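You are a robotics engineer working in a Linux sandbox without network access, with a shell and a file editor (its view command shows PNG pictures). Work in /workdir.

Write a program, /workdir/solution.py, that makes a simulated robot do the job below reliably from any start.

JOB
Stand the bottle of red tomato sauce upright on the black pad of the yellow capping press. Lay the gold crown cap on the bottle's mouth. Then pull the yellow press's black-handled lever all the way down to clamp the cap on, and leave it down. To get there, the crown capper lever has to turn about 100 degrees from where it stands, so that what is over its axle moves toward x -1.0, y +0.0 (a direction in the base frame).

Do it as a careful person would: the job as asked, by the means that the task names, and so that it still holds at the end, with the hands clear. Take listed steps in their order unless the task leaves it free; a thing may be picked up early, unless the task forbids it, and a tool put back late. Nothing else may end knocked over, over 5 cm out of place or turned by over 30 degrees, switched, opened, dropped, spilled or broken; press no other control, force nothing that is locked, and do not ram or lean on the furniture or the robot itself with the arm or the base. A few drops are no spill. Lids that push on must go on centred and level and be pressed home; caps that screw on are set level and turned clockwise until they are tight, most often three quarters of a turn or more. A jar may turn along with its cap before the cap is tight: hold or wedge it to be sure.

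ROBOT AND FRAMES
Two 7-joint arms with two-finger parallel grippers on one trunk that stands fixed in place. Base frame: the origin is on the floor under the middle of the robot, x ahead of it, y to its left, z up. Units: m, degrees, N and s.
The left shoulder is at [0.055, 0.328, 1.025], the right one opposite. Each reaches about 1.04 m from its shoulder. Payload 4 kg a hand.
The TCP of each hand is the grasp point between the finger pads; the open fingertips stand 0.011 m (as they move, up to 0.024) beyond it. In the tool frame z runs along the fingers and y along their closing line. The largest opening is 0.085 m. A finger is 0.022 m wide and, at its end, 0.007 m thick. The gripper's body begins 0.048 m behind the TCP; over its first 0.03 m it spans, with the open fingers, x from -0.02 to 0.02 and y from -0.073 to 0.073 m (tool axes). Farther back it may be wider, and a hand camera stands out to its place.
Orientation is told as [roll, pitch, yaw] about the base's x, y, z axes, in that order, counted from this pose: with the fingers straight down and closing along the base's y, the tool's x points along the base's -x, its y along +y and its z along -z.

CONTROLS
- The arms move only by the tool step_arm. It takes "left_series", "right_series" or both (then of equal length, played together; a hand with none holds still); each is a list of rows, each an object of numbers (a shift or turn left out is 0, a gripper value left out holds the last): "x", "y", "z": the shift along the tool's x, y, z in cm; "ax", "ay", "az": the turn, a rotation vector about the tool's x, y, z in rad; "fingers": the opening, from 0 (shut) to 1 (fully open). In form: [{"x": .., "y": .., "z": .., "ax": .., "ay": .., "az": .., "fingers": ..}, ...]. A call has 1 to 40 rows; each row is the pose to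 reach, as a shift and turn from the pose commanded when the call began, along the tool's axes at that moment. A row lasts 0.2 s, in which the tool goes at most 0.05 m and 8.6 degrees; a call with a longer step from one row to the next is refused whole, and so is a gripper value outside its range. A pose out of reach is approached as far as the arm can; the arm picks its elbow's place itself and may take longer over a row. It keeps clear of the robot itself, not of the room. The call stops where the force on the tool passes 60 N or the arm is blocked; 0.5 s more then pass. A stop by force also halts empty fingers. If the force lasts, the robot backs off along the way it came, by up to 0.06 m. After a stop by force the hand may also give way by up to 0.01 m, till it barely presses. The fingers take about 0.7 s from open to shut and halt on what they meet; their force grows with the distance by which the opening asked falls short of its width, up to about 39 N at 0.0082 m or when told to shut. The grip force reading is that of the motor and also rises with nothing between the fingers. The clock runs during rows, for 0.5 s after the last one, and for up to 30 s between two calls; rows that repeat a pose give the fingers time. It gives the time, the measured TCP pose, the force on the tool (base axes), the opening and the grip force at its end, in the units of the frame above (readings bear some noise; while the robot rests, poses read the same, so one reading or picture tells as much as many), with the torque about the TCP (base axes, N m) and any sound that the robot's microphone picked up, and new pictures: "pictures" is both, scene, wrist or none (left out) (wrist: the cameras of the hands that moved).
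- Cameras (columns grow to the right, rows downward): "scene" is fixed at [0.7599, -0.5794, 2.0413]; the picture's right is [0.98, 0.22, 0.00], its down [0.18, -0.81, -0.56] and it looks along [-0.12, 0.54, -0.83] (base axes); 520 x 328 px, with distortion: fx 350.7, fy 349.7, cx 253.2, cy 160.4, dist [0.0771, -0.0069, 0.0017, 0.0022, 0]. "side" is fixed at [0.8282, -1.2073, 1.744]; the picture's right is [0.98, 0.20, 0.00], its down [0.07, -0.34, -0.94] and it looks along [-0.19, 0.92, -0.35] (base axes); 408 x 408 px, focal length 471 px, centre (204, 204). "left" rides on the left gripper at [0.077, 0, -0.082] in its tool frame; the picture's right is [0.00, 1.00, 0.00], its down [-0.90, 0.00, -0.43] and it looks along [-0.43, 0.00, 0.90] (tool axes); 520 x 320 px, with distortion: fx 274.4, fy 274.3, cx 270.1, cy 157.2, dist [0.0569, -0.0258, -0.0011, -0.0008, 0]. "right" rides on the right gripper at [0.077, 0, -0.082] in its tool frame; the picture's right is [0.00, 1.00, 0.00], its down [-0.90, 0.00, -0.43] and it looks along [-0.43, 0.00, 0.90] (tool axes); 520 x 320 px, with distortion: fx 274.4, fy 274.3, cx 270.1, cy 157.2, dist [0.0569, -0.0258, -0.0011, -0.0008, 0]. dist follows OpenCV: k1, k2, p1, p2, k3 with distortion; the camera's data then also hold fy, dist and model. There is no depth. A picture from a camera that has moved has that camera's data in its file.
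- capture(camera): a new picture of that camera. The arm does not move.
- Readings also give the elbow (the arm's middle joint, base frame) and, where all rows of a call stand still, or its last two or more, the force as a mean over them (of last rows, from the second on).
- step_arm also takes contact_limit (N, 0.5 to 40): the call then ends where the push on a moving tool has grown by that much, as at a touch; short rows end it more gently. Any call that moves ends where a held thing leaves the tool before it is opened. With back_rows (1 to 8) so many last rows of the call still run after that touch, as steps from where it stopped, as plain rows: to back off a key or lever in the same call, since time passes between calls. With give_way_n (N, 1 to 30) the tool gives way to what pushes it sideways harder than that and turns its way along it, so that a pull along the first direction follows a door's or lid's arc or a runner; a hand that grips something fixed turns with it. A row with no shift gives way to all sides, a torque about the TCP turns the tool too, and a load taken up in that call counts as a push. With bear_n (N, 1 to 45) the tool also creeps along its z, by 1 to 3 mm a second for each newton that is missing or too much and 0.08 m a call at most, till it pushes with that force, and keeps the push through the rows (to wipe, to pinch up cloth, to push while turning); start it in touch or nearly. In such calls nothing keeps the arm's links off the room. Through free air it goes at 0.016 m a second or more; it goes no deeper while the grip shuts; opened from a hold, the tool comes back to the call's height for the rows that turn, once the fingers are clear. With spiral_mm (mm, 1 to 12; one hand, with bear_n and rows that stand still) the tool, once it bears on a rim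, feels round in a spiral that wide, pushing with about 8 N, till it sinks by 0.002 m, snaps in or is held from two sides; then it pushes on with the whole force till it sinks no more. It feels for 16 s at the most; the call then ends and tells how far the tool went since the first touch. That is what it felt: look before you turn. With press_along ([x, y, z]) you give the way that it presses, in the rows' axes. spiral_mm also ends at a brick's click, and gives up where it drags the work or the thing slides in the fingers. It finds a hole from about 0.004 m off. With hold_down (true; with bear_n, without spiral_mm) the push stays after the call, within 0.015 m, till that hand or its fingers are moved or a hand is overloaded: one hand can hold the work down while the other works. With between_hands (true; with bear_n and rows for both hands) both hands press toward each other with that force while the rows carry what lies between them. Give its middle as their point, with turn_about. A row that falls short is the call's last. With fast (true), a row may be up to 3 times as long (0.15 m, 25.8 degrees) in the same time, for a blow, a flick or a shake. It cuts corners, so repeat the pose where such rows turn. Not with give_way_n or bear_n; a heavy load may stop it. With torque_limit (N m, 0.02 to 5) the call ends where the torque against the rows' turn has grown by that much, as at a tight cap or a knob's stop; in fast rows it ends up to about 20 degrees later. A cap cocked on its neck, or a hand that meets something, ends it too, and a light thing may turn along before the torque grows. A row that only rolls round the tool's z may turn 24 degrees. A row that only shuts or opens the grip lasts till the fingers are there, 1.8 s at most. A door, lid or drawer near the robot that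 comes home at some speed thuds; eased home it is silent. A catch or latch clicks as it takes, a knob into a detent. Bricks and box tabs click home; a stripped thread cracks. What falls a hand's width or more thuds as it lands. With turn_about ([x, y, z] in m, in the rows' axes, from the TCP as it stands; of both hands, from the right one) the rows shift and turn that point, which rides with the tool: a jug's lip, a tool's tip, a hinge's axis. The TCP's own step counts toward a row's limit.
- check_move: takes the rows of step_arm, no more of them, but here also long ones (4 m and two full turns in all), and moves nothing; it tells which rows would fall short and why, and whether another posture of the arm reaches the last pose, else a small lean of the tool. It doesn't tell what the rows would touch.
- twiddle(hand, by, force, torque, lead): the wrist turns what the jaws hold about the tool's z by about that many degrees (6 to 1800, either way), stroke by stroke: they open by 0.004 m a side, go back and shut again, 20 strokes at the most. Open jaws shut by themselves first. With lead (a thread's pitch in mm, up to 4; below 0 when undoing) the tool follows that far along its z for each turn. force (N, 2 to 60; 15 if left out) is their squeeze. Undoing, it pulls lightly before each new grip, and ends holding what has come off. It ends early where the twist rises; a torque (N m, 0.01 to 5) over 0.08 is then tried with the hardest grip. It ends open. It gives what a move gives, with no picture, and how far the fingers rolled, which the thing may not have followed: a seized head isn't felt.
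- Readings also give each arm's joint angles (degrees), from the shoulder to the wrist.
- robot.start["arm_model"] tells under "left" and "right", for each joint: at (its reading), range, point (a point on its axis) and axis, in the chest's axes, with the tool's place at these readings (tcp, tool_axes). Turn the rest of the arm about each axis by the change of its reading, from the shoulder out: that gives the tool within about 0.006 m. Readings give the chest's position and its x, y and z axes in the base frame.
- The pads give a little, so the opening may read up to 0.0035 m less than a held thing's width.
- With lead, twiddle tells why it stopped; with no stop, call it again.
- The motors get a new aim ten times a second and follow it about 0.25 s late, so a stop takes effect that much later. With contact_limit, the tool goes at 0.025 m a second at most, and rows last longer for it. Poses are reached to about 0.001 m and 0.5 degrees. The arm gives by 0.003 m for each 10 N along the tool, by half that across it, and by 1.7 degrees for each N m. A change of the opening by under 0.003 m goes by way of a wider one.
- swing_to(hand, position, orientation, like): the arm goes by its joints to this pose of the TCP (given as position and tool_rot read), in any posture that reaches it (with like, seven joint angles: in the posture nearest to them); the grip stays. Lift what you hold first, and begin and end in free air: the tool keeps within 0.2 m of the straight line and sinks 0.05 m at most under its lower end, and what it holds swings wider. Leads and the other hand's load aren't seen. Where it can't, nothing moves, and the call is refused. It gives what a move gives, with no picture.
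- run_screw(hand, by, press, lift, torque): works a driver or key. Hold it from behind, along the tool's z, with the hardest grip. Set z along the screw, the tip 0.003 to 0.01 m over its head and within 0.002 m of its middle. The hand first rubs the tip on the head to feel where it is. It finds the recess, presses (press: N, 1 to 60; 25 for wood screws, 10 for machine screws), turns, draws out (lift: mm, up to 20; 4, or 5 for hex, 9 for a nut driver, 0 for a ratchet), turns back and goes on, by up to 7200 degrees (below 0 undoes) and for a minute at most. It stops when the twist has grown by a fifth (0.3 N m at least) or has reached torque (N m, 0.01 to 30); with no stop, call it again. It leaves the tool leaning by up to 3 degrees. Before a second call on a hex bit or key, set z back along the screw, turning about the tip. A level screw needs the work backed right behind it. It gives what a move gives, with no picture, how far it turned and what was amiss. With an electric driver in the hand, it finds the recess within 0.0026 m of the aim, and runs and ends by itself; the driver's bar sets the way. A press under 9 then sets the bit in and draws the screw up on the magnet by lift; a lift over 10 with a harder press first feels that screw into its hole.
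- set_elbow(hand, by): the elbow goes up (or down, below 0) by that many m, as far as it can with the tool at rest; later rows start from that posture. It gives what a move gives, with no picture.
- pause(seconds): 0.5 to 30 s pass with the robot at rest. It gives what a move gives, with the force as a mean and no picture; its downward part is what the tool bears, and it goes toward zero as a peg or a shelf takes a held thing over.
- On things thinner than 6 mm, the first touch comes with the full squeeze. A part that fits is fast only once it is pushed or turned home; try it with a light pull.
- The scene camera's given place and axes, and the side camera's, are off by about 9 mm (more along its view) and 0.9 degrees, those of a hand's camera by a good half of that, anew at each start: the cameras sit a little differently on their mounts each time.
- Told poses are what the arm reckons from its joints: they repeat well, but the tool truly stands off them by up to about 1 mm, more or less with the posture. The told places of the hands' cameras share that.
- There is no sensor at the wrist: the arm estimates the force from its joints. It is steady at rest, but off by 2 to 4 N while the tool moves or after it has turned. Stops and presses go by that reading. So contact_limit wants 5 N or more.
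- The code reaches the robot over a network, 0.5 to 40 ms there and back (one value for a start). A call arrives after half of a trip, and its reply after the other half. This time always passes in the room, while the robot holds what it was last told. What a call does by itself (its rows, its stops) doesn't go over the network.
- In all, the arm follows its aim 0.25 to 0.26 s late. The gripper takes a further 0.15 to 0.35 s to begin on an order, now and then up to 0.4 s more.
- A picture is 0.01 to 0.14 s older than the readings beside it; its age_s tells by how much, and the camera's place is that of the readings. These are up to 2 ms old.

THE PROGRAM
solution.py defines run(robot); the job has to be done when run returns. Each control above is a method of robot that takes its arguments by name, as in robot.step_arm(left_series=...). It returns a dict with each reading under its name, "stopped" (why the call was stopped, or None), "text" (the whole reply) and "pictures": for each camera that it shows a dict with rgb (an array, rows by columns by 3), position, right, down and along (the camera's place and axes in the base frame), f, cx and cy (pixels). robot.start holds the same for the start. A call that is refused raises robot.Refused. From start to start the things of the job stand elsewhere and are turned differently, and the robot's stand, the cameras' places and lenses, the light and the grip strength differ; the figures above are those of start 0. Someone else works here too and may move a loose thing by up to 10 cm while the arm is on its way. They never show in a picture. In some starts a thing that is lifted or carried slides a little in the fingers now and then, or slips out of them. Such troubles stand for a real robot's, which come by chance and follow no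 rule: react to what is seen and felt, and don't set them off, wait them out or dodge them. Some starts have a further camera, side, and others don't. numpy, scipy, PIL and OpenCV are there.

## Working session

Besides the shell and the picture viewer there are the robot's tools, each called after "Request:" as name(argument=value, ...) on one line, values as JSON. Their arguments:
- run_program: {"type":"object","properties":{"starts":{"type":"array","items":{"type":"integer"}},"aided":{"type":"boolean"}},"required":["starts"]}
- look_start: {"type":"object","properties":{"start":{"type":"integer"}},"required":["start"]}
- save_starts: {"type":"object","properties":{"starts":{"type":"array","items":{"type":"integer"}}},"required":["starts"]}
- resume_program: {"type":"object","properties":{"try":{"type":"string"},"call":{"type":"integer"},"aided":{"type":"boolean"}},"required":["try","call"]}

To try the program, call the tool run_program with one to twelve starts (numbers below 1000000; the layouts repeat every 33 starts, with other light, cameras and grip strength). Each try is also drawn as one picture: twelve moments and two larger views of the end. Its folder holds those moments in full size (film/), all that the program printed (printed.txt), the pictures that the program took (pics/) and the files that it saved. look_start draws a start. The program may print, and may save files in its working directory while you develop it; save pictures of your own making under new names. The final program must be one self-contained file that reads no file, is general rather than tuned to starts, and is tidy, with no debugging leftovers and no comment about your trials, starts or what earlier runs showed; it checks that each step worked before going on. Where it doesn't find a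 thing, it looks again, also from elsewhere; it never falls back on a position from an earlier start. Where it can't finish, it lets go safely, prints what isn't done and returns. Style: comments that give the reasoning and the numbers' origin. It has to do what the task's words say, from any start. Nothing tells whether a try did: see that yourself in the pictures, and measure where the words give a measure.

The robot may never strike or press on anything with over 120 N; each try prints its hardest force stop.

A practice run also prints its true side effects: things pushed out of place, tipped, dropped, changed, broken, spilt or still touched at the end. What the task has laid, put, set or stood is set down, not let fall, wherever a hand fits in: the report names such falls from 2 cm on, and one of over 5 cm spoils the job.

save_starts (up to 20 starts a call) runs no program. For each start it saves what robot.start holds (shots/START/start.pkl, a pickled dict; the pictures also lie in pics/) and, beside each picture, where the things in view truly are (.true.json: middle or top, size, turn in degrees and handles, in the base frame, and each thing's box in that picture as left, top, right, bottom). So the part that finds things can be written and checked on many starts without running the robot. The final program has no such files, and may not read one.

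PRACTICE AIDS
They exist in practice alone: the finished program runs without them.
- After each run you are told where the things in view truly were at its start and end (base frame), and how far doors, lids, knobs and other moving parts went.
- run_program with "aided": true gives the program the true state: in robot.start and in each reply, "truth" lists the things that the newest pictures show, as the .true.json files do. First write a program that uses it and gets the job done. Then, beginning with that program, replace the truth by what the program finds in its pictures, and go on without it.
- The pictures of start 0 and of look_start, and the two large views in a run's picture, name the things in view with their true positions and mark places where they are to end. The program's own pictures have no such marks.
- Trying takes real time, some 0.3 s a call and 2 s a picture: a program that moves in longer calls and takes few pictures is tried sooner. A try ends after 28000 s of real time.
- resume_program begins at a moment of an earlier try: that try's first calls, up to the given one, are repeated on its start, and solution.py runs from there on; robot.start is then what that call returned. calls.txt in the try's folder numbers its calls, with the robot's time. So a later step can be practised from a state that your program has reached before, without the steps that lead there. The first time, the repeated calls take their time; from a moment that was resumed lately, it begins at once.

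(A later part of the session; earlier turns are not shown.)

```bash
cd /workdir/dev; cat p5_ways.py
```

```text
# ------------------------------------------------------------------ ways of the hand
# Each function lists the ways in which a step could be done, as (preference, stations):
# poses of the TCP that are joined by straight moves.  Places are in the bench frame.
ON_PAD = np.array([0.0, 0.0, PAD_TOP])
BOTTLE_GRIP = np.array([0.0, 0.0, 0.005])    # tool frame: where the bottle's axis crosses the pads
BOTTLE_HOLD = 0.100       # height of that grip, just over the bottle's centre of mass
BOTTLE_CARRY = 0.025      # its foot over the bench, so that a slip is a short one
BOTTLE_STEP = 0.020       # more, to cross the base plate, whose bolts stand 0.016 high
CAP_GRIP = np.array([0.011, 0.0, fingertip(2 * CAP_R)])      # the pads' lowest corner
CAP_OPENING = 0.044
CAP_CARRY = 0.026
HANDLE_GRIP = np.array([0.0, 0.0, 0.006])
HANDLE_OPENING = 0.07
LEVER_PULLED = 85.0       # so far the lever runs free; the bell meets the cap some 12 degrees later


def view_ways(bench, target, azimuths, slants, distances, rolls=(0,)):
    return [(0.0, [bench.pose(*viewing(target, azimuth, slant, distance, roll))])
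            for azimuth in azimuths for slant in slants for distance in distances for roll in rolls]


def shows_cap(eye, cap):
    """Whether a camera there sees a cap whole, from the foot of its near side up."""
    foot = cap + CAP_R * unit((eye - cap) * (1, 1, 0)) + 0.003 * UP
    return in_sight(eye, foot[None], BASE_PLATES + BOLTS + FURNITURE)[0]


def shut_corner(roll):
    """The lowest corner of the shut fingertips, with the camera underneath (0) or on top."""
    return np.array([0.011 if roll == 0 else -0.011, 0.0, fingertip(0.0)])


def gate_for(foot):
    """The spot beside the base plate from which the bottle is brought onto the pad: on
    the shortest way that passes the column and all else."""
    def off_plate(points):
        return block_distance(points * (1, 1, 0), BASE_PLATES[:1]) - BOTTLE_R

    if off_plate(foot[None])[0] < 0.016:
        return foot * (1, 1, 0)
    gates = lattice(np.arange(-0.14, 0.17, 0.005), np.arange(-0.13, 0.13, 0.005), 0.0)
    gates = gates[np.abs(off_plate(gates) - 0.016) < 0.003]
    share = np.linspace(0.1, 1, 12)[:, None, None]
    before = block_distance(foot + share * (gates - foot) + 0.005 * UP, FURNITURE + BASE_PLATES)
    after = block_distance(share * gates + 0.05 * UP, FURNITURE)
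    clearance = np.minimum(before, after).min(0) - BOTTLE_R
    length = np.linalg.norm(gates - foot, axis=1) + np.linalg.norm(gates, axis=1)
    return gates[np.argmax(20 * np.minimum(clearance, 0.013) - length)]


def bottle_ways(bench, foot):
    """Stations: far look, near look, grip, lifted, at the gate, raised there, over the
    pad, set down, away.  The fingers are nearly level and hold the body."""
    gate, hold = gate_for(foot), BOTTLE_HOLD * UP
    low = hold + BOTTLE_CARRY * UP
    high = low + (BOTTLE_STEP if foot[2] == 0 else 0.0) * UP
    ways = []
    for tilt in (62, 70, 77):       # steeper meets the palm; flatter, the camera meets the plate
        for take in range(-105, 106, 15):
            for put in range(-45, 61, 15):
                if abs(take - put) > (75 if foot[2] == 0 else 0):
                    continue
                R, S = leaning(take, tilt), leaning(put, tilt)
                share = np.linalg.norm(gate) / (np.linalg.norm(gate) + np.linalg.norm(gate - foot) + 1e-9)
                M = leaning(put + share * (take - put), tilt)
                for back, rise in ((0.16, 0.03), (0.12, 0.07)):
                    stations = [(foot + hold - back * level(take) + rise * UP, R),
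                                (foot + hold - 0.08 * level(take) + 0.015 * UP, R),
                                (foot + hold, R), (foot * (1, 1, 0) + low, R), (gate + low, M),
                                (gate + high, M), (high, S), (ON_PAD + hold, S),
                                (ON_PAD + hold - 0.12 * level(put) + 0.02 * UP, S)]
                    liking = -0.002 * (abs(take - put) + abs(put)) - 0.01 * abs(tilt - 70) - 5 * rise
                    ways.append((liking, [bench.pose(p, T, BOTTLE_GRIP) for p, T in stations]))
    return ways


def cap_taking(cap, take):
    """(preference, stations: far look, near look, grip, lifted) for the pads' lowest corner.
    Only at 45 degrees or flatter does the hand fit under the bell, and only so steep does
    its camera stay off the bench."""
    R = leaning(take, 45)
    points = [cap + 0.10 * UP - 0.04 * level(take), cap + 0.035 * UP, cap + 0.0003 * UP,
              np.r_[cap[:2], max(CAP_CARRY, cap[2] + 0.012)]]
    hidden = sum(not shows_cap(p + R @ (CAMERA_AT - CAP_GRIP), cap) for p in points[:2])
    return -0.4 * hidden, [(p, R) for p in points]


def cap_ways(bench, cap, mouth):
    """Stations: those of taking it, by way of, beside the bottle, risen, over the mouth.
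    The cap travels low, so that a slip is a short one, and rises last."""
    ways = []
    for take in range(-100, 121, 10):
        seeing, taking = cap_taking(cap, take)
        lifted, R = taking[-1]
        for put in range(-45, 61, 15):
            if abs(take - put) > 90:
                continue
            S = leaning(put, 45)
            beside = np.r_[mouth[:2], lifted[2]] - 0.11 * level(put)
            vias = [((lifted + beside) / 2, leaning((take + put) / 2, 45))]
            vias += [(lifted - back * level(take), R) for back in (0.1, 0.22)]
            for k, via in enumerate(vias):
                stations = taking + [via, (beside, S), (np.r_[beside[:2], mouth[2] + 0.012], S),
                                     (mouth + 0.008 * UP, S)]
                if via[0][0] > -0.17:       # not out over the bench's edge
                    # From 30 degrees aside, the gold cap shows clear of the yellow column.
                    liking = seeing - 0.002 * abs(take - put) - 0.01 * abs(abs(put) - 35) - 0.1 * k
                    ways.append((liking, [bench.pose(p, T, CAP_GRIP) for p, T in stations]))
    return ways


def cap_turning_ways(bench, cap):
    """Stations: those of taking it, risen, at the bench's front, rolled by halves, lowered,
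    away.  Taken at 45 degrees and let go at 78 with the hand rolled over, a cap has turned
    by 123 degrees and tips the rest of the way.  So flat a hand needs the bench's edge."""
    ways = []
    for take in range(-100, 121, 20):
        seeing, taking = cap_taking(cap, take)
        risen = np.r_[cap[:2], 0.06]
        for y in (-0.3, -0.2, CORKER_Y / 2, 0.38):
            spot = np.array([-0.125, y, 0.06])
            for put in (-25, 0, 25):
                S, flat = leaning(put, 45), leaning(put, 78) @ turn_z(180)
                for side in (-1, 1):
                    stations = taking + [(risen, taking[-1][1]), (spot, S), (spot, S @ turn_z(90 * side)),
                                         (spot, S @ turn_z(180)), (spot * (1, 1, 0.4), flat), (spot, flat)]
                    liking = seeing - 0.002 * abs(take - put) - np.linalg.norm(spot - risen)
                    ways.append((liking, [bench.pose(p, T, CAP_GRIP) for p, T in stations]))
    return ways


def cap_sliding_ways(bench, cap, blocks):
    """Stations: look, fingertips on the cap, at the stroke's end, away.  A short stroke
    with the shut fingers brings a cap out of a corner and toward the bench's front."""
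    front = np.array([-0.12, CORKER_Y / 2, 0.0])
    share = np.linspace(0, 1, 8)[:, None]
    strokes = []
    for direction in range(0, 360, 20):
        for length in (0.04, 0.07):
            end = cap + length * level(direction)
            room = block_distance(cap + share * (end - cap) + 0.003 * UP, blocks) - CAP_R
            if room.min() > min(room[0], 0.004) - 0.001 and end[0] > -0.15:
                strokes.append((1.5 * min(room[-1], 0.04) - np.linalg.norm(end - front), end))
    ways = []
    for gain, end in sorted(strokes, key=lambda stroke: -stroke[0])[:6]:
        lead = 0.003 * unit(end - cap)       # the fingertips creep ahead on the cap
        top = (CAP_H + 0.002) * UP
        for azimuth in range(-90, 91, 10):
            for tilt, roll in ((45, 0), (30, 0), (45, 180), (58, 180)):
                R = leaning(azimuth, tilt) @ turn_z(roll)
                points = [cap + 0.06 * UP - 0.03 * level(azimuth), cap - lead + top,
                          end + top, end + 0.06 * UP]
                ways.append((10 * gain, [bench.pose(p, R, shut_corner(roll)) for p in points]))
    return ways


class Pull:
    """A way to hold the lever's handle through its swing.  The fingers point toward
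    `azimuth`, their tilt goes from the first of `tilts` to the second, and they close
    square to the handle, which turns between the pads as it comes down."""

    def __init__(self, bench, azimuth, tilts, side):
        self.bench, self.azimuth, self.tilts, self.side = bench, azimuth, tilts, side

    def pose(self, angle, back=0.0):
        along = lever_direction(angle)
        fingers = leaning(self.azimuth, np.interp(angle, (0, LEVER_PULLED), self.tilts))[:, 2]
        closing = unit(np.cross(along, fingers)) if self.azimuth else np.array([0.0, 1.0, 0.0])
        closing = self.side * closing
        R = np.array([np.cross(closing, fingers), closing, fingers]).T
        return self.bench.pose(LEVER_PIVOT + HANDLE_AT * along - back * fingers, R, HANDLE_GRIP)

    def stations(self, start):
        arc = [self.pose(angle) for angle in np.linspace(start, LEVER_PULLED, 8)]
        return [self.pose(start, 0.08)] + arc + [self.pose(LEVER_PULLED, 0.08)]


class Push:
    """A way to press the handle down from above with the shut fingertips.  Clamping takes
    about 24 N there, which is more than a grip holds for sure by friction."""

    def __init__(self, bench, azimuth, tilt, roll):
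        self.bench, self.corner = bench, shut_corner(roll)
        self.R = leaning(azimuth, tilt) @ turn_z(roll)

    def pose(self, angle):
        top = LEVER_PIVOT + HANDLE_AT * lever_direction(angle) + HANDLE_R * lever_direction(angle - 90)
        return self.bench.pose(top, self.R, self.corner)

    def stations(self, start):
        return [self.pose(angle) for angle in np.linspace(start - 14, LEVER_DOWN + 8, 7)]

    def angle(self, pose):
        """The lever's angle when the fingertips, at this pose of the hand, lie on the handle."""
        x, _, z = self.bench.to_bench(pose[0] + pose[1] @ self.corner) - LEVER_PIVOT
        return LEVER_LEAN + np.degrees(np.arctan2(-x, z) + np.arcsin(HANDLE_R / np.hypot(x, z)))
```

```bash
cd /workdir/dev; cat p6_job.py
```

```text
# ------------------------------------------------------------------ the job
class Job:
    def __init__(self, robot):
        self.robot = robot
        self.arms = [Arm(robot, name, self) for name in ("left", "right")]
        self.arms[0].other, self.arms[1].other = self.arms[::-1]
        self.working = None       # the one arm that is away from its resting posture
        self.bench = None
        self.doubt = 0.05         # how far off the bench may be: so much by a fixed camera
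        self.apparent = {}        # the bench as each fixed camera sees it
        self.press_views = []     # pictures of the bench from the hands' calibration
        self.bottle = None        # middle of its foot in the bench frame, while that is known
        self.cap = None           # the same for the cap
        self.flipped = False      # whether the cap lies upside down
        self.lost_at = None       # where the thing that is missing was last
        self.lever = 0.0          # degrees pulled
        self.done = 0             # how many of the three steps
        self.random = np.random.default_rng(0)

    # ---- getting an arm to the work
    def room(self, bottle=True, lever=True):
        blocks = grown(BASE_PLATES + BOLTS + FURNITURE + lever * lever_blocks(self.lever), self.doubt)
        if bottle:
            blocks += ANY_BOTTLE if self.bottle is None else bottle_blocks(self.bottle)
        return blocks

    def rank(self, ways, blocks, opening, arms, gap):
        """(score, arm, way's index, first posture), best first, for the ways on which
        the hand stays `gap` clear of the blocks and which an arm can follow."""
        ranking, gaps = [], {}
        for arm in arms:
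            bonus = {}
            for i, (liking, stations) in enumerate(ways):
                if arm.reaches(stations):
                    if i not in gaps:
                        gaps[i] = arm.hand_gap(stations, blocks, opening)
                    if gaps[i] > gap:
                        bonus[i] = liking + 50 * min(gaps[i] - gap - 0.012, 0)
            order = sorted(bonus, key=bonus.get, reverse=True)
            found = []
            for first in range(0, len(order), 60):
                batch = order[first:first + 60]
                legs = [list(zip(ways[i][1], ways[i][1][1:])) for i in batch]
                counts = np.max([[steps_between(a, b, 0.06, 12.0) for a, b in leg] for leg in legs], 0)
                tracks = [ways[i][1][:1] + [pose for (a, b), count in zip(leg, counts)
                                            for pose in between(a, b, count)]
                          for i, leg in zip(batch, legs)]
                chosen = arm.choose(tracks, BENCH_TOP + blocks, [bonus[i] for i in batch], 14)
                found += [(score + 0.4 * (arm is self.working), arm, batch[k], q) for score, k, q in chosen]
                if len(found) >= 40:
                    break
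            ranking += found
        return sorted(ranking, key=lambda entry: -entry[0])

    def swing(self, arm, posture):
        """Through open air, if possible wide of the bottle, which may have been moved."""
        if self.working not in (None, arm) and not self.park():
            return False
        self.working = arm
        if self.bottle is None:
            self.rise(arm)
            return arm.swing(posture, BENCH_TOP + self.room(bottle=False), ANY_BOTTLE)
        return any(arm.swing(posture, BENCH_TOP + self.room(), bottle_blocks(self.bottle, spare))
                   for spare in ((0.0,) if self.done else (0.1, 0.0)))

    def rise(self, arm):
        """With the bottle out of sight, a low hand first goes back the way it points, and up."""
        p, R = arm.aim
        if arm.hand_clearance(p, R, ANY_BOTTLE, arm.opening) > 0:
            return
        blocks = self.room(bottle=False)
        for back in (0.1, 0.03, 0.2):
            behind = p - back * level(heading(R[:, 2]))
            stations = [arm.aim, (behind, R), (np.r_[behind[:2], BENCH_Z + 0.34], R)]
            if (arm.hand_gap(stations, blocks, arm.opening) > 0
                    and arm.follow(arm.q[None], [through(stations, 0.05, 10)], blocks)[1][0] > 0):
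                arm.go(*stations[1:])
                return

    def park(self):
        if self.working and self.swing(self.working, self.working.home):
            self.working = None
        return self.working is None

    def begin(self, ways, blocks, opening, arms, gap):
        """Bring an arm to the first station of the best way: (arm, way's index), or None."""
        ranking = self.rank(ways, blocks, opening, arms, gap)
        for _, arm, index, posture in ranking[:1] + ranking[1::max(1, len(ranking) // 6)]:
            if self.swing(arm, posture) and arm.go(ways[index][1][0], opening=opening):
                return arm, index
        return None

    def begin_work(self, ways_for, blocks, opening, gap):
        """As begin, with the arm's camera calibrated first.  `ways_for` lists the ways on a
        given bench.  Gives (arm, way's index, its stations), or None."""
        ranking = self.rank(ways_for(self.bench), blocks, opening, self.arms, gap)
        for arm in dict.fromkeys(entry[1] for entry in ranking):
            if self.calibrate(arm):
                self.bench = arm.bench
                ways = ways_for(self.bench)
                begun = self.begin(ways, blocks, opening, [arm], gap)
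                if begun:
                    return arm, begun[1], ways[begun[1]][1]
        return None

    # ---- the press
    def find_press(self):
        """A fixed camera tells roughly where the press is; a hand's camera then measures it."""
        pictures = self.robot.start["pictures"]
        seen = {name: spot_press(View(pictures[name])) for name in ("scene", "side") if name in pictures}
        self.apparent = {name: Bench(*pose) for name, (match, pose) in seen.items() if match > PRESS_SURE}
        sightings, spare_arms = list(seen.values()), list(self.arms)
        while not any(match > PRESS_SURE for match, _ in sightings):
            if not spare_arms:
                raise GiveUp("the yellow press is not to be seen")
            sightings += [spot_press(view) for view in self.look_around(spare_arms.pop())]
        self.bench = Bench(*max(sightings, key=lambda sighting: sighting[0])[1])
        arms = sorted(self.arms, key=lambda arm: np.linalg.norm(arm.shoulder - self.bench.origin))
        if not any(self.calibrate(arm) for arm in arms):
            raise GiveUp("no hand gets a good look at the press")

    @staticmethod
    def look_around(arm):
        """Pictures ahead and to either side from over the hand's resting place, which is
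        all the room that is known to be free."""
        home, views = arm.aim, []
        for azimuth in (-60, 0, 60):
            arm.go((home[0] + 0.1 * UP, leaning(azimuth, 15)), contact_limit=15)
            views.append(arm.look())
        arm.go(home)
        return views

    def calibrate(self, arm):
        """Look at the press in four well different orientations of the hand, which gives
        both the bench and the way that this hand's camera sits on its mount.  The arm's own
        error of some 0.3 degrees counts with the distance, so the hand looks once more from
        near when the bottle is found and it may go low."""
        near = self.bottle is not None and self.done < 2
        if arm.exact or (arm.bench and not near):
            return True
        target = np.array([0.0, 0.08, 0.03])       # between the pads of press and corker
        blocks = self.room() + (bottle_blocks(self.bottle, 0.03) if near and not self.done else [])
        used, wanted = [], len(arm.sightings) + 4
        for _ in range(7):
            if self.press_views:
                ways = view_ways(self.bench, target, range(-60, 61, 20), (32, 45, 58),
                                 (0.25, 0.31, 0.38, 0.46) if near else (0.44, 0.52), (0, 90, 180, 270))
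            else:
                ways = view_ways(self.bench, target, range(-45, 61, 15), (38, 48), (0.56, 0.62))
            ways = [(min([angle_between(R, S) for S in used] + [80]) / 50
                     - 3 * np.linalg.norm(p - self.bench.origin), [(p, R)]) for _, [(p, R)] in ways]
            if not self.begin(ways, blocks, MAX_OPENING, [arm], 0.03):
                break
            used.append(arm.pose[1])
            view = arm.look()
            match, pose = polish_press(view, self.bench.pose_xy)
            if match < 0.7 and not self.press_views:
                match, pose = spot_press(view)
            edges = press_edges(view, Bench(*pose))
            if edges is None:
                continue
            arm.sightings.append((view, edges))
            self.press_views.append(view)
            if self.doubt:
                self.bench = fit_press(arm.sightings, Bench(*pose))[0]
                self.doubt = 0.012 if len(self.press_views) < 2 else 0.0
                blocks = self.room()
            if len(arm.sightings) == wanted:
                break
        if len(arm.sightings) < 2:
            return False
        arm.bench, arm.mount = fit_press(arm.sightings, self.bench)
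        self.bench, arm.exact = arm.bench, near
        return True

    # ---- finding the loose things
    def search(self, name, spots, see, height, distance):
        """Look from near at one likely place after the other: where the thing was last, where
        the pictures at hand seem to show it, then all along the bench; then all once more, from
        other sides.  `spots` lists (match, place) in a picture, `see` says if a look found it."""
        last = [] if self.lost_at is None else [self.lost_at]
        for _ in range(2):
            views = [(View(self.robot.capture(camera=camera)["pictures"][camera]), bench)
                     for camera, bench in self.apparent.items()]
            if not last:
                views += [(view, self.bench) for view in self.press_views[:4]]
            leads = [lead for view, bench in views for lead in spots(view, bench) if lead[0] > 0.3]
            votes = [sum(match ** 2 for match, other in leads if np.linalg.norm(other - place) < 0.02)
                     for _, place in leads]
            targets = last + [leads[i][1] for i in np.argsort(votes)[::-1][:10]]
            targets += list(lattice((-0.08, 0.18), (0.13, -0.17, 0.4, -0.45), 0.0)) + [np.array([-0.1, -0.7, 0.0])]
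            looked = []
            for target in targets:
                if all(np.linalg.norm(target - old) > 0.05 for old in looked):
                    looked.append(target)
                    view = self.look_at(target + height * UP, distance)
                    if view and see(view, target):
                        self.lost_at = None
                        return
            self.park()
        raise GiveUp(f"the {name} is not to be found on the bench")

    def look_at(self, target, distance, slants=(25, 40, 55, 70)):
        """A hand's picture of that place with nothing in between, from a side drawn by lot."""
        blocks = BASE_PLATES + FURNITURE + (bottle_blocks(self.bottle - 0.004 * UP) if self.done else [])
        sights = [(azimuth, slant, far, roll) for azimuth in range(-90, 91, 15) for slant in slants
                  for far in (distance, 1.25 * distance) for roll in (0, 180)
                  if in_sight(target - far * leaning(azimuth, slant)[:, 2], target[None], blocks)[0]]
        likings = [0.5 * self.random.random() - abs(slant - 45) / 60 - 2 * far - roll / 900
                   for _, slant, far, roll in sights]
        begun = self.begin_work(lambda bench: [(liking, [bench.pose(*viewing(target, *sight))])
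                                               for liking, sight in zip(likings, sights)],
                                self.room(), MAX_OPENING, 0.02)
        return begun and begun[0].look()

    def search_bottle(self):
        def see(view, _):
            match, foot = spot_bottle(view, self.bench)
            self.bottle = foot if match > BOTTLE_SURE else None
            return self.bottle is not None

        self.search("bottle", lambda view, bench: [spot_bottle(view, bench)], see, 0.08, 0.45)

    def measure_bottle(self, view, near):
        """Find the bottle in a low view: about there, or wherever it has been moved."""
        fits = [fit_bottle(view, self.bench, place) for place in (near, spot_bottle(view, self.bench)[1])]
        match, foot = max(fits, key=lambda fit: fit[0])
        self.bottle, self.lost_at = (foot, None) if match > BOTTLE_FITS else (None, near)
        return self.bottle

    def cap_spots(self, view, bench):
        return cap_spots(view, bench, FURNITURE + bottle_blocks(self.bottle))

    def search_cap(self):
        self.search("cap", self.cap_spots, lambda view, near: self.measure_cap(view, near) is not None,
                    CAP_H, 0.24)

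    def measure_cap(self, view, near):
        """Find the cap in a view from near: about there, or wherever else it lies."""
        def best_of(places):
            fits = [(*fit_cap(view, self.bench, place, flipped), flipped)
                    for place in places for flipped in (False, True)]
            eye = self.bench.to_bench(view.position)
            fits = [(match - 0.05 * flipped, place, flipped) for match, place, flipped in fits
                    if np.linalg.norm(place - eye) < 0.36 and block_distance(place[None], BOLTS)[0] > 0.009]
            return max(fits, key=lambda fit: fit[0], default=(0.0, None, False))

        match, place, flipped = best_of([near])
        if match < CAP_SURE:
            match, place, flipped = best_of([place for _, place in self.cap_spots(view, self.bench)])
        if match < CAP_SURE:
            self.cap, self.lost_at = None, near
        else:
            # What the cap lies on gives its height better than the picture does.
            self.cap = standing(place) if place[2] < 0.1 else np.r_[place[:2], self.mouth()[2]]
            self.flipped, self.lost_at = flipped, None
        return self.cap

    def approach(self, arm, stations, place, measure, blocks):
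        """Close in on a thing from the first station to the last, and measure it anew at each
        before that, for it may be moved meanwhile.  Gives how far it is from `place` (base
        axes); or None, after backing out, if the way doesn't suit where it is now."""
        shift = np.zeros(3)
        for k in range(len(stations) - 1):
            seen = measure(arm.look(), place + shift @ self.bench.R)
            if seen is not None and np.linalg.norm(seen - place) < 0.012:
                new = self.bench.R @ (seen - place)
                ahead = [(p + new, R) for p, R in stations[k + 1:]]
                if arm.hand_gap(ahead, blocks, arm.opening) > 0 and arm.go(ahead[0], step=0.012):
                    shift = new
                    continue
            arm.go(*[(p + shift, R) for p, R in stations[k::-1]])
            return None
        return shift

    # ---- step 1: the bottle
    def stand_bottle(self):
        """Till the bottle is seen on the pad's middle.  The press clamps one that is up to
        0.005 m off, so later tries settle for less than the first."""
        measured = False
        for attempt in range(8):
            if self.bottle is None:
                self.search_bottle()
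            elif measured and np.linalg.norm(self.bottle - ON_PAD) < 0.0022 + 0.0003 * attempt:
                return
            place, blocks = self.bottle, self.room(bottle=False)
            begun = self.begin_work(lambda bench: bottle_ways(bench, place), blocks, MAX_OPENING, 0.004)
            if begun:
                arm, _, stations = begun
                shift = self.approach(arm, stations[:3], place, self.measure_bottle, blocks)
                if shift is not None:
                    self.carry_bottle(arm, stations, shift)
            else:
                # In a tight place the way may hang on millimetres, which only a low view gives.
                view = not measured and self.look_at(place + 0.08 * UP, 0.27, slants=(76, 88))
                if not view:
                    raise GiveUp("no arm finds a clear way to the bottle")
                self.measure_bottle(view, place)
            measured = True
        raise GiveUp("the bottle won't stand on the middle of the pad")

    def carry_bottle(self, arm, stations, shift):
        """Grip the bottle, bring it over the pad and set it down; or set it down on the way
        if it can't be kept in the hand.  Then step back and measure where it stands."""
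        lifted, gate, raised, over, down, _ = stations[3:]
        unloaded = arm.rest_force()[2]
        arm.grip(0.0)
        slid = 0.0
        arrived = self.holds_bottle(arm)
        # The way is made in short legs.  The full bottle weighs about 7 N; if the hand doesn't
        # bear that after one, the bottle has slid down in the fingers: lift it anew from there.
        for p, R in through([(lifted[0] + shift - 0.001 * UP, lifted[1]), gate, raised, over], 0.03, 12.0):
            if not arrived:
                break
            arrived = arm.go((p + slid * UP, R), step=0.012, degrees=4.0) and self.holds_bottle(arm)
            if arrived and unloaded - arm.rest_force()[2] < 2.5:
                self.set_down(arm, p[2] - down[0][2] + slid + PAD_TOP + 0.005)
                ground = standing(self.under_hand(arm))[2]
                slid = max(arm.pose[0][2] - (down[0][2] - PAD_TOP + ground), 0.0)
                arrived = (self.holds_bottle(arm) and slid < 0.05
                           and arm.go((p + slid * UP, R), step=0.012))
        if self.holds_bottle(arm):
            self.set_down(arm, arm.pose[0][2] - down[0][2] + (0.004 if arrived else 0.015))
        arm.grip(MAX_OPENING)
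        foot = standing(self.under_hand(arm))
        arm.go((arm.aim[0] - 0.12 * level(heading(arm.aim[1][:, 2])) + 0.02 * UP, arm.aim[1]), step=0.02)
        self.measure_bottle(arm.look(), foot)

    def under_hand(self, arm):
        return self.bench.to_bench(arm.pose[0] + arm.pose[1] @ BOTTLE_GRIP)

    @staticmethod
    def holds_bottle(arm):
        return 0.052 < arm.width < 0.067

    @staticmethod
    def set_down(arm, most):
        """Lower what is held till it touches.  The force reading wanders while the arm
        moves, so a touch counts only if a second try ends at the same height."""
        lowest, last = arm.aim[0][2] - most, None
        for _ in range(5):
            if arm.shift((lowest - arm.aim[0][2]) * UP, step=0.004, contact_limit=6):
                return
            if last is not None and last - arm.pose[0][2] < 0.0015:
                return
            last = arm.pose[0][2]

    # ---- step 2: the cap
    def mouth(self):
        """Where the cap belongs.  The bottle was put on the pad's middle about as exactly as
        it was measured there, so the best guess lies halfway; that also suits the bell."""
        return (self.bottle + ON_PAD) / 2 + BOTTLE_H * UP

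    def cap_room(self):
        """The cap may touch the mouth, so the bottle counts a little lower than it is."""
        return self.room(bottle=False) + bottle_blocks(self.bottle - 0.008 * UP)

    def lay_cap(self):
        """Till the cap is seen on the mouth (True), or the bottle is no longer on the pad."""
        for attempt in range(12):
            if self.bottle is None:
                return False
            if self.cap is None:
                self.search_cap()
            place, mouth, blocks = self.cap, self.mouth(), self.cap_room()
            # The bell centres a cap from 0.005 m off and jams on one 0.008 m off.
            if np.linalg.norm(place - mouth) < min(0.0042 + 0.0003 * attempt, 0.006) and not self.flipped:
                return True
            turning = self.flipped
            begun = self.begin_work(lambda bench: cap_turning_ways(bench, place) if turning
                                    else cap_ways(bench, place, mouth), blocks, CAP_OPENING, 0.002)
            if not begun:
                self.slide_cap()
                continue
            arm, _, stations = begun
            shift = self.approach(arm, stations[:3], place, self.watch_cap, blocks)
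            if shift is None or self.flipped != turning:
                if shift is not None:
                    arm.go(stations[1], stations[0])
                continue
            arm.grip(0.0)
            if self.carry_cap(arm, [(stations[3][0] + shift, stations[3][1])] + stations[4:-2]):
                if turning:
                    self.turn_cap_over(arm, *stations[-2:])
                else:
                    self.put_cap_on(arm, stations, shift)
        raise GiveUp("the cap won't lie on the middle of the bottle's mouth")

    def watch_cap(self, view, near):
        """As measure_cap, but a cap that is hidden behind a base plate stays as it was seen."""
        if shows_cap(self.bench.to_bench(view.position), near):
            return self.measure_cap(view, near)
        return near

    def carry_cap(self, arm, stations):
        """False, with the open hand lifted off, if the cap is missed or lost on the way."""
        for pose in [arm.aim] + stations:
            if not ((pose is arm.aim or arm.go(pose, step=0.02, degrees=4.0)) and self.holds_cap(arm)):
                self.cap, self.lost_at = None, standing(self.bench.to_bench(arm.pose[0] + arm.pose[1] @ CAP_GRIP))
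                if self.holds_cap(arm):
                    self.set_down(arm, arm.pose[0][2] - BENCH_Z)
                arm.grip(CAP_OPENING)
                arm.shift(0.02 * UP)
                return False
        return True

    @staticmethod
    def holds_cap(arm):
        return 0.024 < arm.width < 0.036

    def put_cap_on(self, arm, stations, shift):
        risen, over = stations[-2:]
        if not self.carry_cap(arm, [risen]):
            return
        view = arm.look()
        if bottle_match(view, self.bench.to_base(around(self.bottle, 0.006, 0.003))).max() < 0.4:
            back = stations[5:3:-1] + [(p + shift, R) for p, R in stations[3:1:-1]]
            if self.carry_cap(arm, back):
                arm.grip(CAP_OPENING)
                arm.go(stations[1], stations[0])
            self.bottle, self.lost_at = None, ON_PAD
            return
        if not self.carry_cap(arm, [over]):
            return
        arm.shift(-0.0077 * UP, step=0.002)
        arm.grip(CAP_OPENING)
        # Back out just over the cap; from 0.04 m farther off it shows clear of the fingers.
        arm.go(over, (over[0] + 0.04 * unit(risen[0] - over[0]), over[1]), step=0.008)
        self.measure_cap(arm.look(), self.mouth())
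        arm.go(risen, step=0.02)

    def turn_cap_over(self, arm, lowered, away):
        if self.carry_cap(arm, [lowered]):
            arm.grip(CAP_OPENING)
            arm.go(away)
            self.cap, self.lost_at = None, standing(self.bench.to_bench(lowered[0]))

    def slide_cap(self):
        place, blocks = self.cap, self.room()
        begun = place[2] <= PAD_TOP and self.begin_work(
            lambda bench: cap_sliding_ways(bench, place, blocks), blocks, 0.0, 0.001)
        if not begun:
            raise GiveUp("no arm finds a clear way for the cap")
        arm, _, (look, on, end, away) = begun
        arm.grip(CAP_OPENING)
        seen = self.watch_cap(arm.look(), place)
        arm.grip(0.0)
        if seen is None or np.linalg.norm(seen - place) > 0.006:
            return
        arm.go((on[0] + self.bench.R @ (seen - place), on[1]), step=0.012)
        # Under 8 N the rubber holds the cap better than the wood does.
        arm.play([arm.aim] * 5 + through([arm.aim, end], 0.006, 4.0), bear_n=8,
                 press_along=(-UP @ on[1]).tolist())
        arm.aim = arm.pose
        arm.go(away, opening=0.0)
        self.cap, self.lost_at = None, standing(self.bench.to_bench(end[0] + end[1] @ shut_corner(0)))

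    # ---- step 3: the lever
    def pull_lever(self):
        """Bring the lever over by its handle, through the part of its way that takes no force."""
        choices = [(azimuth, tilts, side) for azimuth in (0, -60, -40, 40, 60, 80)
                   for tilts in ((80, 64), (90, 78), (100, 80), (90, 90), (110, 94)) for side in (1, -1)]
        for _ in range(4):
            begun = self.begin_work(
                lambda bench: [(0.3 * (choice[0] == 0), Pull(bench, *choice).stations(self.lever))
                               for choice in choices], self.room(lever=False), HANDLE_OPENING, 0.004)
            if not begun:
                raise GiveUp("no arm finds a clear way to the lever")
            arm, pull = begun[0], Pull(self.bench, *choices[begun[1]])
            held = arm.go(pull.pose(self.lever), step=0.02)
            # The handle twists between the pads as it comes over; a fresh grip halfway eases that.
            while held and self.lever < LEVER_PULLED:
                arm.grip(0.0)
                angles = np.linspace(self.lever, min(self.lever + 45, LEVER_PULLED), 19)
                held = abs(arm.width - 2 * HANDLE_R) < 0.008
                if held:
                    held = arm.play([pull.pose(angle) for angle in angles[1:]])
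                    self.lever = min(angles, key=lambda angle: np.linalg.norm(pull.pose(angle)[0] - arm.aim[0]))
                arm.grip(0.045)
            arm.grip(HANDLE_OPENING)
            arm.go(pull.pose(self.lever, 0.08), step=0.02)
            if self.lever > LEVER_PULLED - 10:
                return
        raise GiveUp("the lever won't come over")

    def press_lever(self):
        """Press the lever down to its stop, which the hand feels."""
        choices = [(azimuth, tilt, roll) for azimuth in (0, -20, 20, -40, 40)
                   for tilt in (25, 40, 55) for roll in (0, 180)]
        for force in (32, 40):
            begun = self.begin_work(
                lambda bench: [(-abs(choice[0]) / 150, Push(bench, *choice).stations(self.lever))
                               for choice in choices], self.room(lever=False), 0.0, 0.004)
            if not begun:
                raise GiveUp("no arm finds a clear way to press the lever home")
            arm, push = begun[0], Push(self.bench, *choices[begun[1]])
            arm.grip(0.0)
            arm.go(*[push.pose(angle) for angle in np.linspace(self.lever - 10, 95, 4)],
                   step=0.005, contact_limit=15)
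            # The arm yields by up to 0.001 m a newton this way, so the aim runs on 0.06 m past
            # the stop.  It is one call, for the limit counts from the call's beginning.
            arm.play([push.pose(angle) for angle in np.linspace(push.angle(arm.aim), LEVER_DOWN + 14, 40)],
                     contact_limit=force)
            met, angle = arm.stopped, push.angle(arm.pose)
            if met:
                self.lever = min(angle, LEVER_DOWN)
            arm.go(*[push.pose(self.lever - back) for back in (7, 14)], step=0.015)
            if met and abs(angle - LEVER_DOWN) < 3:
                return
        raise GiveUp("the lever doesn't go all the way down")

    # ---- all of it
    def run(self):
        self.find_press()
        for _ in range(3):
            self.done = 0
            self.stand_bottle()
            self.done = 1
            if self.lay_cap():
                break
        else:
            raise GiveUp("the bottle doesn't stay on the pad")
        self.done = 2
        self.pull_lever()
        self.press_lever()
        self.done = 3

    def let_go(self):
        """Set down whatever is still held, and take the arm out of the way."""
        arm = self.working
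        if arm and arm.opening == 0 and arm.width > 0.01:
            if self.done < 2:
                self.set_down(arm, arm.pose[0][2] - BENCH_Z)
            arm.grip(MAX_OPENING)
            arm.shift(-0.08 * arm.aim[1][:, 2])
        self.park()


def run(robot):
    job = Job(robot)
    try:
        job.run()
    except (GiveUp, robot.Refused) as trouble:
        steps = ["stand the bottle on the pad", "lay the cap on its mouth", "pull the lever down"]
        print(f"Not done: {'; '.join(steps[job.done:])} ({trouble}).")
    job.let_go()
```

```bash
cd /workdir/dev; cat p2_arm.py p3_view.py
```

```text
# ------------------------------------------------------------------ one arm
class Arm:
    """Plans and makes one arm's moves.  The robot keeps clear of itself only, so
    every move is first checked here against the room."""

    def __init__(self, robot, name, room):
        start = robot.start
        self.robot, self.name, self.room = robot, name, room
        self.chain = Chain(start["arm_model"][name], start["chest position"], start["chest axes"])
        self.shoulder = self.chain.points[1]
        self.other = None
        self.mount = None                  # correction of the camera's told place
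        self.bench = None                  # the bench as this arm's camera and joints find it
        self.sightings = []                # the pictures of the press that both come from
        self.exact = False                 # whether some of them are from near
        self.random = np.random.default_rng(0)
        self.note(start)
        self.aim = self.pose
        self.home = self.q
        self.resting = self.body()
        self.opening = self.width

    def note(self, reply):
        def reading(key):
            return np.array(reply[f"{self.name}_{key}"], float)
        R = Rotation.from_euler("xyz", reading("tool_rot"), degrees=True).as_matrix() @ TOOL_DOWN
        self.pose = (reading("position"), R)
        self.q = np.radians(reading("joint angles"))
        self.width = float(reading("grip_width"))
        self.force = reading("contact_force")
        self.stopped = reply.get("stopped")

    # ---- clearances
    def hand_clearance(self, p, R, blocks, opening):
        balls = np.vstack([hand_balls(opening), pad_balls(opening)])
        centres = p[..., None, :] + balls[:, :3] @ R.swapaxes(-1, -2)
        return (block_distance(self.room.bench.to_bench(centres), blocks) - balls[:, 3]).min(-1)

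    def hand_gap(self, stations, blocks, opening):
        """The hand's least clearance on the straight moves between these stations."""
        poses = list(stations[:1]) + through(stations, 0.02, 8.0)
        p, R = (np.array([pose[j] for pose in poses]) for j in (0, 1))
        return self.hand_clearance(p, R, blocks, opening).min()

    def body(self):
        """This arm where it rests while the other one works, as blocks in the base frame."""
        p, R, points, _ = self.chain.forward(self.home[None])
        centres, radii = arm_balls(points)
        balls = list(zip(centres[0], radii))
        balls += [(p[0] + R[0] @ (0.015, 0, z), 0.08) for z in (-0.03, -0.12)]
        return [block(x, y, (z - 0.85 * r, z + 0.85 * r), r) for (x, y, z), r in balls] + self.foot()

    def foot(self):
        x, y, _ = self.chain.points[0]
        return [block(x, y, (0.7, self.shoulder[2] + 0.05), 0.055)]

    def clearances(self, q, groups, hand=True):
        """A row for each posture: how far the arm stays from each group of blocks and,
        last, from the robot itself."""
        p, R, points, _ = self.chain.forward(q)
        centres, radii = arm_balls(points)
        columns = [(block_distance(self.room.bench.to_bench(centres), blocks) - radii).min(1)
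                   for blocks in groups]
        if hand:
            columns = [np.minimum(column, self.hand_clearance(p, R, blocks, self.opening))
                       for column, blocks in zip(columns, groups)]
        ends = p[:, None] + np.array([(0, 0, -0.03), (0.02, 0, -0.12)]) @ R.swapaxes(1, 2)
        centres, radii = np.concatenate([centres, ends], 1), np.r_[radii, 0.07, 0.08]
        robot = (block_distance(centres, TRUNK + self.other.resting) - radii).min(1)
        own = (block_distance(centres[:, 7:], self.foot()) - radii[7:]).min(1)
        gaps = np.linalg.norm(centres[:, 11:, None] - centres[:, None, :4], axis=-1)
        folded = (gaps - radii[11:, None] - radii[:4]).min((1, 2))
        return np.stack(columns + [np.minimum.reduce([robot - 0.01, own, folded])], 1)

    # ---- planning
    def follow(self, q, ways, blocks):
        """Predict how the arm follows each way (equally many poses) from its posture q.
        Gives the last postures and a merit: 0 is barely possible, 1 is comfortable."""
        merit = np.ones(len(q))
        for k in range(len(ways[0])):
            live = np.flatnonzero(merit > 0)
            if not len(live):
                break
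            p, R = (np.array([ways[i][k][j] for i in live]) for j in (0, 1))
            moved, miss = self.chain.solve(q[live], p, R, 4, damping=0.003)
            jump = np.degrees(np.abs(moved - q[live]).max(1))
            bend = np.degrees(moved[:, 3])
            terms = [(self.chain.slack(moved) - 4) / 14,
                     (self.clearances(moved, [blocks], hand=False).min(1) - 0.012) / 0.04,
                     (bend - 14) / 20,                      # a stretched arm is soft and jerky
                     (32 - jump) / 16, np.where(miss < 0.001, 1.0, -1.0)]
            merit[live] = np.minimum(merit[live], np.minimum.reduce(terms))
            q = q.copy()
            q[live] = moved
        return q, merit

    def postures(self, poses, tries):
        """Several postures for each pose: (index of the pose, posture)."""
        index = np.repeat(np.arange(len(poses)), tries)
        p, R = (np.array([pose[j] for pose in poses])[index] for j in (0, 1))
        seeds = np.where(self.random.random((len(index), 1)) < 0.5, self.q, self.home)
        seeds = seeds + self.random.normal(size=seeds.shape) * (1.1, 0.5, 1.1, 0.3, 1.1, 0.6, 1.1)
        seeds[::tries] = self.q
        seeds = np.clip(seeds, self.chain.low + 0.2, self.chain.high - 0.2)
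        q, _ = self.chain.solve(seeds, p, R, 22, damping=0.04, centring=0.25)
        q, miss = self.chain.solve(q, p, R, 3, damping=0.003)
        return index[miss < 0.0005], q[miss < 0.0005]

    def reaches(self, poses):
        """A quick first test, by the wrist's distance from the shoulder (the two long
        links measure 0.421 and 0.314; the wrist lies 0.3095 behind the TCP)."""
        span = np.linalg.norm([p - 0.3095 * R[:, 2] - self.shoulder for p, R in poses], axis=1)
        return span.max() < 0.73 and span.min() > 0.25

    def choose(self, ways, blocks, bonus, tries):
        """(score, way's index, first posture) for the ways that this arm can follow."""
        index, q = self.postures([way[0] for way in ways], tries)
        if not len(index):
            return []
        _, merit = self.follow(q, [ways[i] for i in index], blocks)
        elbow = self.chain.forward(q)[2][:, 3, 2] - self.shoulder[2]
        travel = np.linalg.norm(q - self.q, axis=1)
        score = merit - 0.1 * travel + 0.5 * np.minimum(elbow - 0.15, 0) + np.asarray(bonus)[index]
        return [(score[i], index[i], q[i]) for i in np.flatnonzero(merit > 0)]

    def route(self, goal, blocks, zone, haste, margin=0.02):
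        """Postures to pass on a clear way from the present one to `goal`, or None.  `zone`
        is where something only may be: the way can begin or end in it, but leaves it by
        `haste` m a radian.  Two random trees grow toward each other; then corners are cut."""
        ends = np.array([self.q, goal])
        groups = [blocks, zone]
        end_clearance = self.clearances(ends, groups)
        gain = np.array([0.04, haste, 0.04])       # m of clearance for each radian of the way

        def clear_share(a, b):
            count = int(np.abs(b - a).max() / 0.035) + 2
            share = np.linspace(0, 1, count)
            q = a + share[:, None] * (b - a)
            # Near either end the way may be as tight as that end is itself.
            away = np.linalg.norm(q[:, None] - ends, axis=2, keepdims=True)
            need = np.minimum(margin, (end_clearance - 0.002 + gain * away).min(1))
            bad = np.flatnonzero((self.clearances(q, groups) < need).any(1))
            return 1.0 if not len(bad) else share[max(bad[0] - 2, 0)]

        if clear_share(*ends) == 1.0:
            return [goal]
        trees = [[(ends[0], None)], [(ends[1], None)]]

        def grow(tree, target):
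            i = int(np.argmin([np.linalg.norm(q - target) for q, _ in tree]))
            share = clear_share(tree[i][0], target)
            if share > 0:
                tree.append((tree[i][0] + share * (target - tree[i][0]), i))
            return share

        def trace(tree):
            chain, i = [], len(tree) - 1
            while i is not None:
                chain.append(tree[i][0])
                i = tree[i][1]
            return chain

        for k in range(500):
            sample = ends[0] + self.random.random() * (ends[1] - ends[0])
            sample = sample + self.random.normal(size=7) * (0.35 + k / 400)
            sample = np.clip(sample, self.chain.low + 0.1, self.chain.high - 0.1)
            a, b = trees[k % 2], trees[1 - k % 2]
            if grow(a, sample) > 0 and grow(b, a[-1][0]) == 1.0:
                chain = trace(trees[0])[::-1] + trace(trees[1])[1:]
                short, i = [], 0
                while i < len(chain) - 1:
                    i = next((j for j in range(len(chain) - 1, i + 1, -1)
                              if clear_share(chain[i], chain[j]) == 1.0), i + 1)
                    short.append(chain[i])
                return short
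        return None

    # ---- moving
    def swing(self, goal, blocks, zone):
        """Go to a posture through open air.  Each swing_to is kept short, so that it
        stays on the checked way and in the posture meant."""
        stations = self.route(goal, blocks, zone, 0.12) or self.route(goal, blocks, zone, 0.02)
        if stations is None:
            return False
        for station in stations:
            start = self.q
            for count in range(int(np.abs(station - start).max() / 1.2) + 1, 30):
                q = start + np.linspace(0, 1, 2 * count + 1)[:, None] * (station - start)
                p = self.chain.forward(q)[0]
                if np.linalg.norm(p[1::2] - (p[:-1:2] + p[2::2]) / 2, axis=1).max() < 0.035:
                    break
            for posture in q[2::2]:
                p, R, _, _ = self.chain.forward(posture[None])
                with warnings.catch_warnings():
                    warnings.simplefilter("ignore")     # level fingers: roll and yaw merge
                    angles = Rotation.from_matrix(R[0] @ TOOL_DOWN).as_euler("xyz", degrees=True)
                try:
                    self.note(self.robot.swing_to(
                        hand=self.name, position=p[0].tolist(), orientation=angles.tolist(),
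                        like=np.degrees(posture).tolist()))
                except self.robot.Refused:
                    return False
                self.aim = (p[0], R[0])
                if self.stopped or np.abs(self.q - posture).max() > 0.3:
                    self.aim = self.pose
                    return False
        return True

    def play(self, poses, opening=None, **options):
        """Move the tool through poses, one a row.  False if the robot stopped early."""
        if opening is not None:
            self.opening = opening
        for first in range(0, len(poses), 40):
            (p0, R0), rows = self.aim, []
            for p, R in poses[first:first + 40]:
                values = np.r_[100 * R0.T @ (p - p0), Rotation.from_matrix(R0.T @ R).as_rotvec()]
                rows.append(dict(zip(("x", "y", "z", "ax", "ay", "az"), values.tolist())))
                if opening is not None:
                    rows[-1]["fingers"] = float(np.clip(opening / MAX_OPENING, 0, 1))
            self.note(self.robot.step_arm(**{f"{self.name}_series": rows}, **options))
            self.aim = (p, R)
            if self.stopped or np.linalg.norm(self.pose[0] - p) > 0.02:
                self.aim = self.pose
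                return False
        return True

    def go(self, *stations, step=0.03, degrees=6.0, **options):
        return self.play(through([self.aim, *stations], step, degrees), **options)

    def shift(self, offset, step=0.03, **options):
        return self.go((self.aim[0] + offset, self.aim[1]), step=step, **options)

    def grip(self, opening):
        self.play([self.aim] * 2, opening=opening)

    def rest_force(self):
        """The force on the tool as a mean at rest, which is steadier than one reading."""
        self.note(self.robot.pause(seconds=0.5))
        return self.force

    def look(self):
        """A picture from the hand.  Its place is reckoned from the TCP's reading, so that
        what is measured in it and the moves made on that share the reading's error."""
        picture = self.robot.capture(camera=self.name)["pictures"][self.name]
        p, R = self.pose
        ahead = turn([0.0, -np.radians(CAMERA_LEAN), 0.0])
        return View(dict(picture, position=p + R @ CAMERA_AT, right=R[:, 1], down=-R @ ahead[:, 0],
                         along=R @ ahead[:, 2]), self.mount)

# ------------------------------------------------------------------ pictures
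# Least matches that count as a find.  Each lies between what the thing itself scores in
# poor light and the best that anything else in the room does.
PRESS_SURE, BOTTLE_SURE, BOTTLE_FITS, CAP_SURE = 0.55, 0.55, 0.40, 0.45


def ramp(value, zero, one):
    return np.clip((value - zero) / (one - zero), 0.0, 1.0)


class View:
    """One picture with its camera.  `mount` corrects the camera's told place: a shift
    and a rotation vector, both in the camera's own axes."""

    def __init__(self, picture, mount=None):
        self.rgb = picture["rgb"].astype(np.float32)
        self.told_position = np.array(picture["position"], float)
        axes = np.array([picture["right"], picture["down"], picture["along"]], float).T
        self.told_axes = Rotation.from_matrix(axes).as_matrix()
        self.focal = np.array([picture["f"], picture.get("fy", picture["f"])], float)
        self.centre = np.array([picture["cx"], picture["cy"]], float)
        self.dist = np.array(picture.get("dist", np.zeros(5)), float)
        self.place(np.zeros(6) if mount is None else mount)

        # Wood, tiles, steel and shadows have G close to (R + B) / 2 in any light.  The
        # excess of G, as a share of the brightness, is about +0.2 on yellow paint and
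        # gold, -0.18 on the sauce and -0.42 on red paint.
        r, g, b = cv2.split(cv2.GaussianBlur(self.rgb, (0, 0), 0.6))
        self.bright = np.maximum(np.maximum(r, g), b)
        tint = (g - (r + b) / 2) / (self.bright + 8)
        self.tint = tint - np.median(tint[np.abs(tint) < 0.1])       # less the colour cast
        self.yellow = ramp(self.tint, 0.05, 0.12) * ramp((r - g) / (self.bright + 8), 0.02, 0.1)
        self.red = ramp(self.tint, -0.2, -0.3)
        self.dark = ramp(self.bright, 85, 55) * (1 - self.red)       # pads read 25 to 60
        self.paint = self.yellow * (1 - self.dark)
        self.sauce = (ramp(self.tint, -0.05, -0.10) * (r > b)        # not the blue tiles
                      * (1 - cv2.dilate(self.red, np.ones((3, 3)))))

    def place(self, mount):
        self.position = self.told_position + self.told_axes @ mount[:3]
        self.axes = self.told_axes @ turn(mount[3:])

    def flat(self, points):
        """Where points fall on a plane 1 m ahead of the camera."""
        c = (points - self.position) @ self.axes
        depth = np.maximum(c[..., 2:], 1e-3)
        return np.clip(c[..., :2] / depth, -1.6, 1.6)    # the lens model holds no farther out

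    def project(self, points):
        flat = self.flat(points)
        x, y = flat[..., 0], flat[..., 1]
        k1, k2, p1, p2, k3 = self.dist
        r2 = x * x + y * y
        near = np.minimum(r2, 1.6)
        gain = 1 + near * (k1 + near * (k2 + near * k3))
        bent = np.stack([x * gain + 2 * p1 * x * y + p2 * (r2 + 2 * x * x),
                         y * gain + p1 * (r2 + 2 * y * y) + 2 * p2 * x * y], -1)
        return bent * self.focal + self.centre

    def shows(self, pixels, border=1):
        size = np.array(self.rgb.shape[1::-1])
        return ((pixels >= border) & (pixels <= size - 1 - border)).all(-1)

    def read(self, layer, pixels):
        """Values of a layer at fractional pixels, of any shape."""
        spots = pixels.reshape(-1, 2).astype(np.float32)
        count = len(spots)
        spots = np.resize(spots, (count // 1024 + 1, 1024, 2))     # remap wants a picture
        values = cv2.remap(layer, spots, None, cv2.INTER_LINEAR, borderMode=cv2.BORDER_REPLICATE)
        return values.reshape(-1, *layer.shape[2:])[:count].reshape(pixels.shape[:-1] + layer.shape[2:])

    def share(self, layer, points, unseen=0.0):
        """Mean of a layer over the last axis of points; `unseen` counts outside the picture."""
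        pixels = self.project(points)
        return np.where(self.shows(pixels), self.read(layer, pixels), unseen).mean(-1)


def lattice(xs, ys, zs):
    return np.stack(np.meshgrid(xs, ys, zs, indexing="ij"), -1).reshape(-1, 3)


def ring(radius, z, count=48, x=0.0, y=0.0):
    a = np.arange(count) * 2 * np.pi / count
    return np.stack([x + radius * np.cos(a), y + radius * np.sin(a), np.full(count, z)], 1)


def peaks(score, apart, count):
    """Indices of the highest local maxima of a grid of scores."""
    tops = np.argwhere(score == ndimage.maximum_filter(score, apart))
    return tops[np.argsort(-score[tuple(tops.T)])[:count]]


# ------------------------------------------------------------------ the press
def press_match(view, poses):
    """How well the colours fit the press and the corker at poses (x, y, yaw); 1 at best."""
    plate = np.vstack([ring(0.045, PAD_TOP, 10), ring(0.06, PAD_TOP, 14),
                       lattice((-0.04, 0.065), (-0.058, 0.058), PAD_TOP)])
    pad = np.vstack([ring(0.012, PAD_TOP, 4), ring(0.026, PAD_TOP, 8)])
    around = np.vstack([lattice(np.linspace(-0.07, 0.1, 5), (-0.085, 0.085), 0.0),
                        lattice((-0.092, 0.122), np.linspace(-0.06, 0.06, 4), 0.0)])
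    column = lattice(COLUMN_X, 0.0, np.linspace(0.04, 0.34, 10))
    head = lattice((-0.005, 0.035, 0.075), (-0.008, 0.008), (0.38, 0.405))
    beside = np.array([0.0, CORKER_Y, 0.0])
    groups = [(view.paint, plate, 3), (view.dark, pad, 2), (1 - view.yellow, around, 1),
              (view.yellow, column, 2), (view.yellow, head, 1), (view.red, plate + beside, 1.5),
              (view.dark, pad + beside, 0.5), (view.red, column * (1, 1, 1.5) + beside, 1.5)]
    turns = Rotation.from_euler("z", poses[:, 2:], degrees=True).as_matrix()
    origins = np.c_[poses[:, :2], np.full(len(poses), BENCH_Z)]
    total = sum(weight * view.share(layer, points @ turns.swapaxes(1, 2) + origins[:, None], 0.3)
                for layer, points, weight in groups)
    return total / sum(weight for _, _, weight in groups)


def polish_press(view, pose):
    """Climb from a pose (x, y, yaw) to the best match nearby: (match, pose)."""
    for size in (1.0, 1.0, 0.5, 0.25):
        steps = size * np.arange(-2, 3)
        poses = pose + lattice(0.006 * steps, 0.006 * steps, 2.5 * steps)
        match = press_match(view, poses)
        pose = poses[match >= match.max() - 0.002].mean(0)
    return match.max(), pose


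def spot_press(view):
    """Search all that the arms could reach for a dark disc on yellow, then try every
    turn of the press about the best spots: (match, pose)."""
    cell = 0.005
    xs, ys = np.arange(-0.6, 1.4, cell), np.arange(-1.4, 1.4, cell)
    pixels = view.project(lattice(xs, ys, BENCH_Z + PAD_TOP)).reshape(len(xs), len(ys), 2)
    radius = np.hypot(*np.mgrid[-13:14, -13:14]) * cell
    found = 1.0
    for layer, mask in ((view.paint, (radius > 0.04) & (radius < 0.064)),
                        (view.dark, radius < 0.028)):
        rectified = view.read(layer, pixels) * view.shows(pixels)
        found = found * (0.1 + cv2.filter2D(rectified, -1, (mask / mask.sum()).astype(np.float32)))
    poses = np.vstack([lattice(xs[i] + np.array([-0.012, 0, 0.012]),
                               ys[j] + np.array([-0.012, 0, 0.012]), np.arange(-180, 180, 6))
                       for i, j in peaks(found, 9, 12)])
    return polish_press(view, poses[np.argmax(press_match(view, poses))])
```

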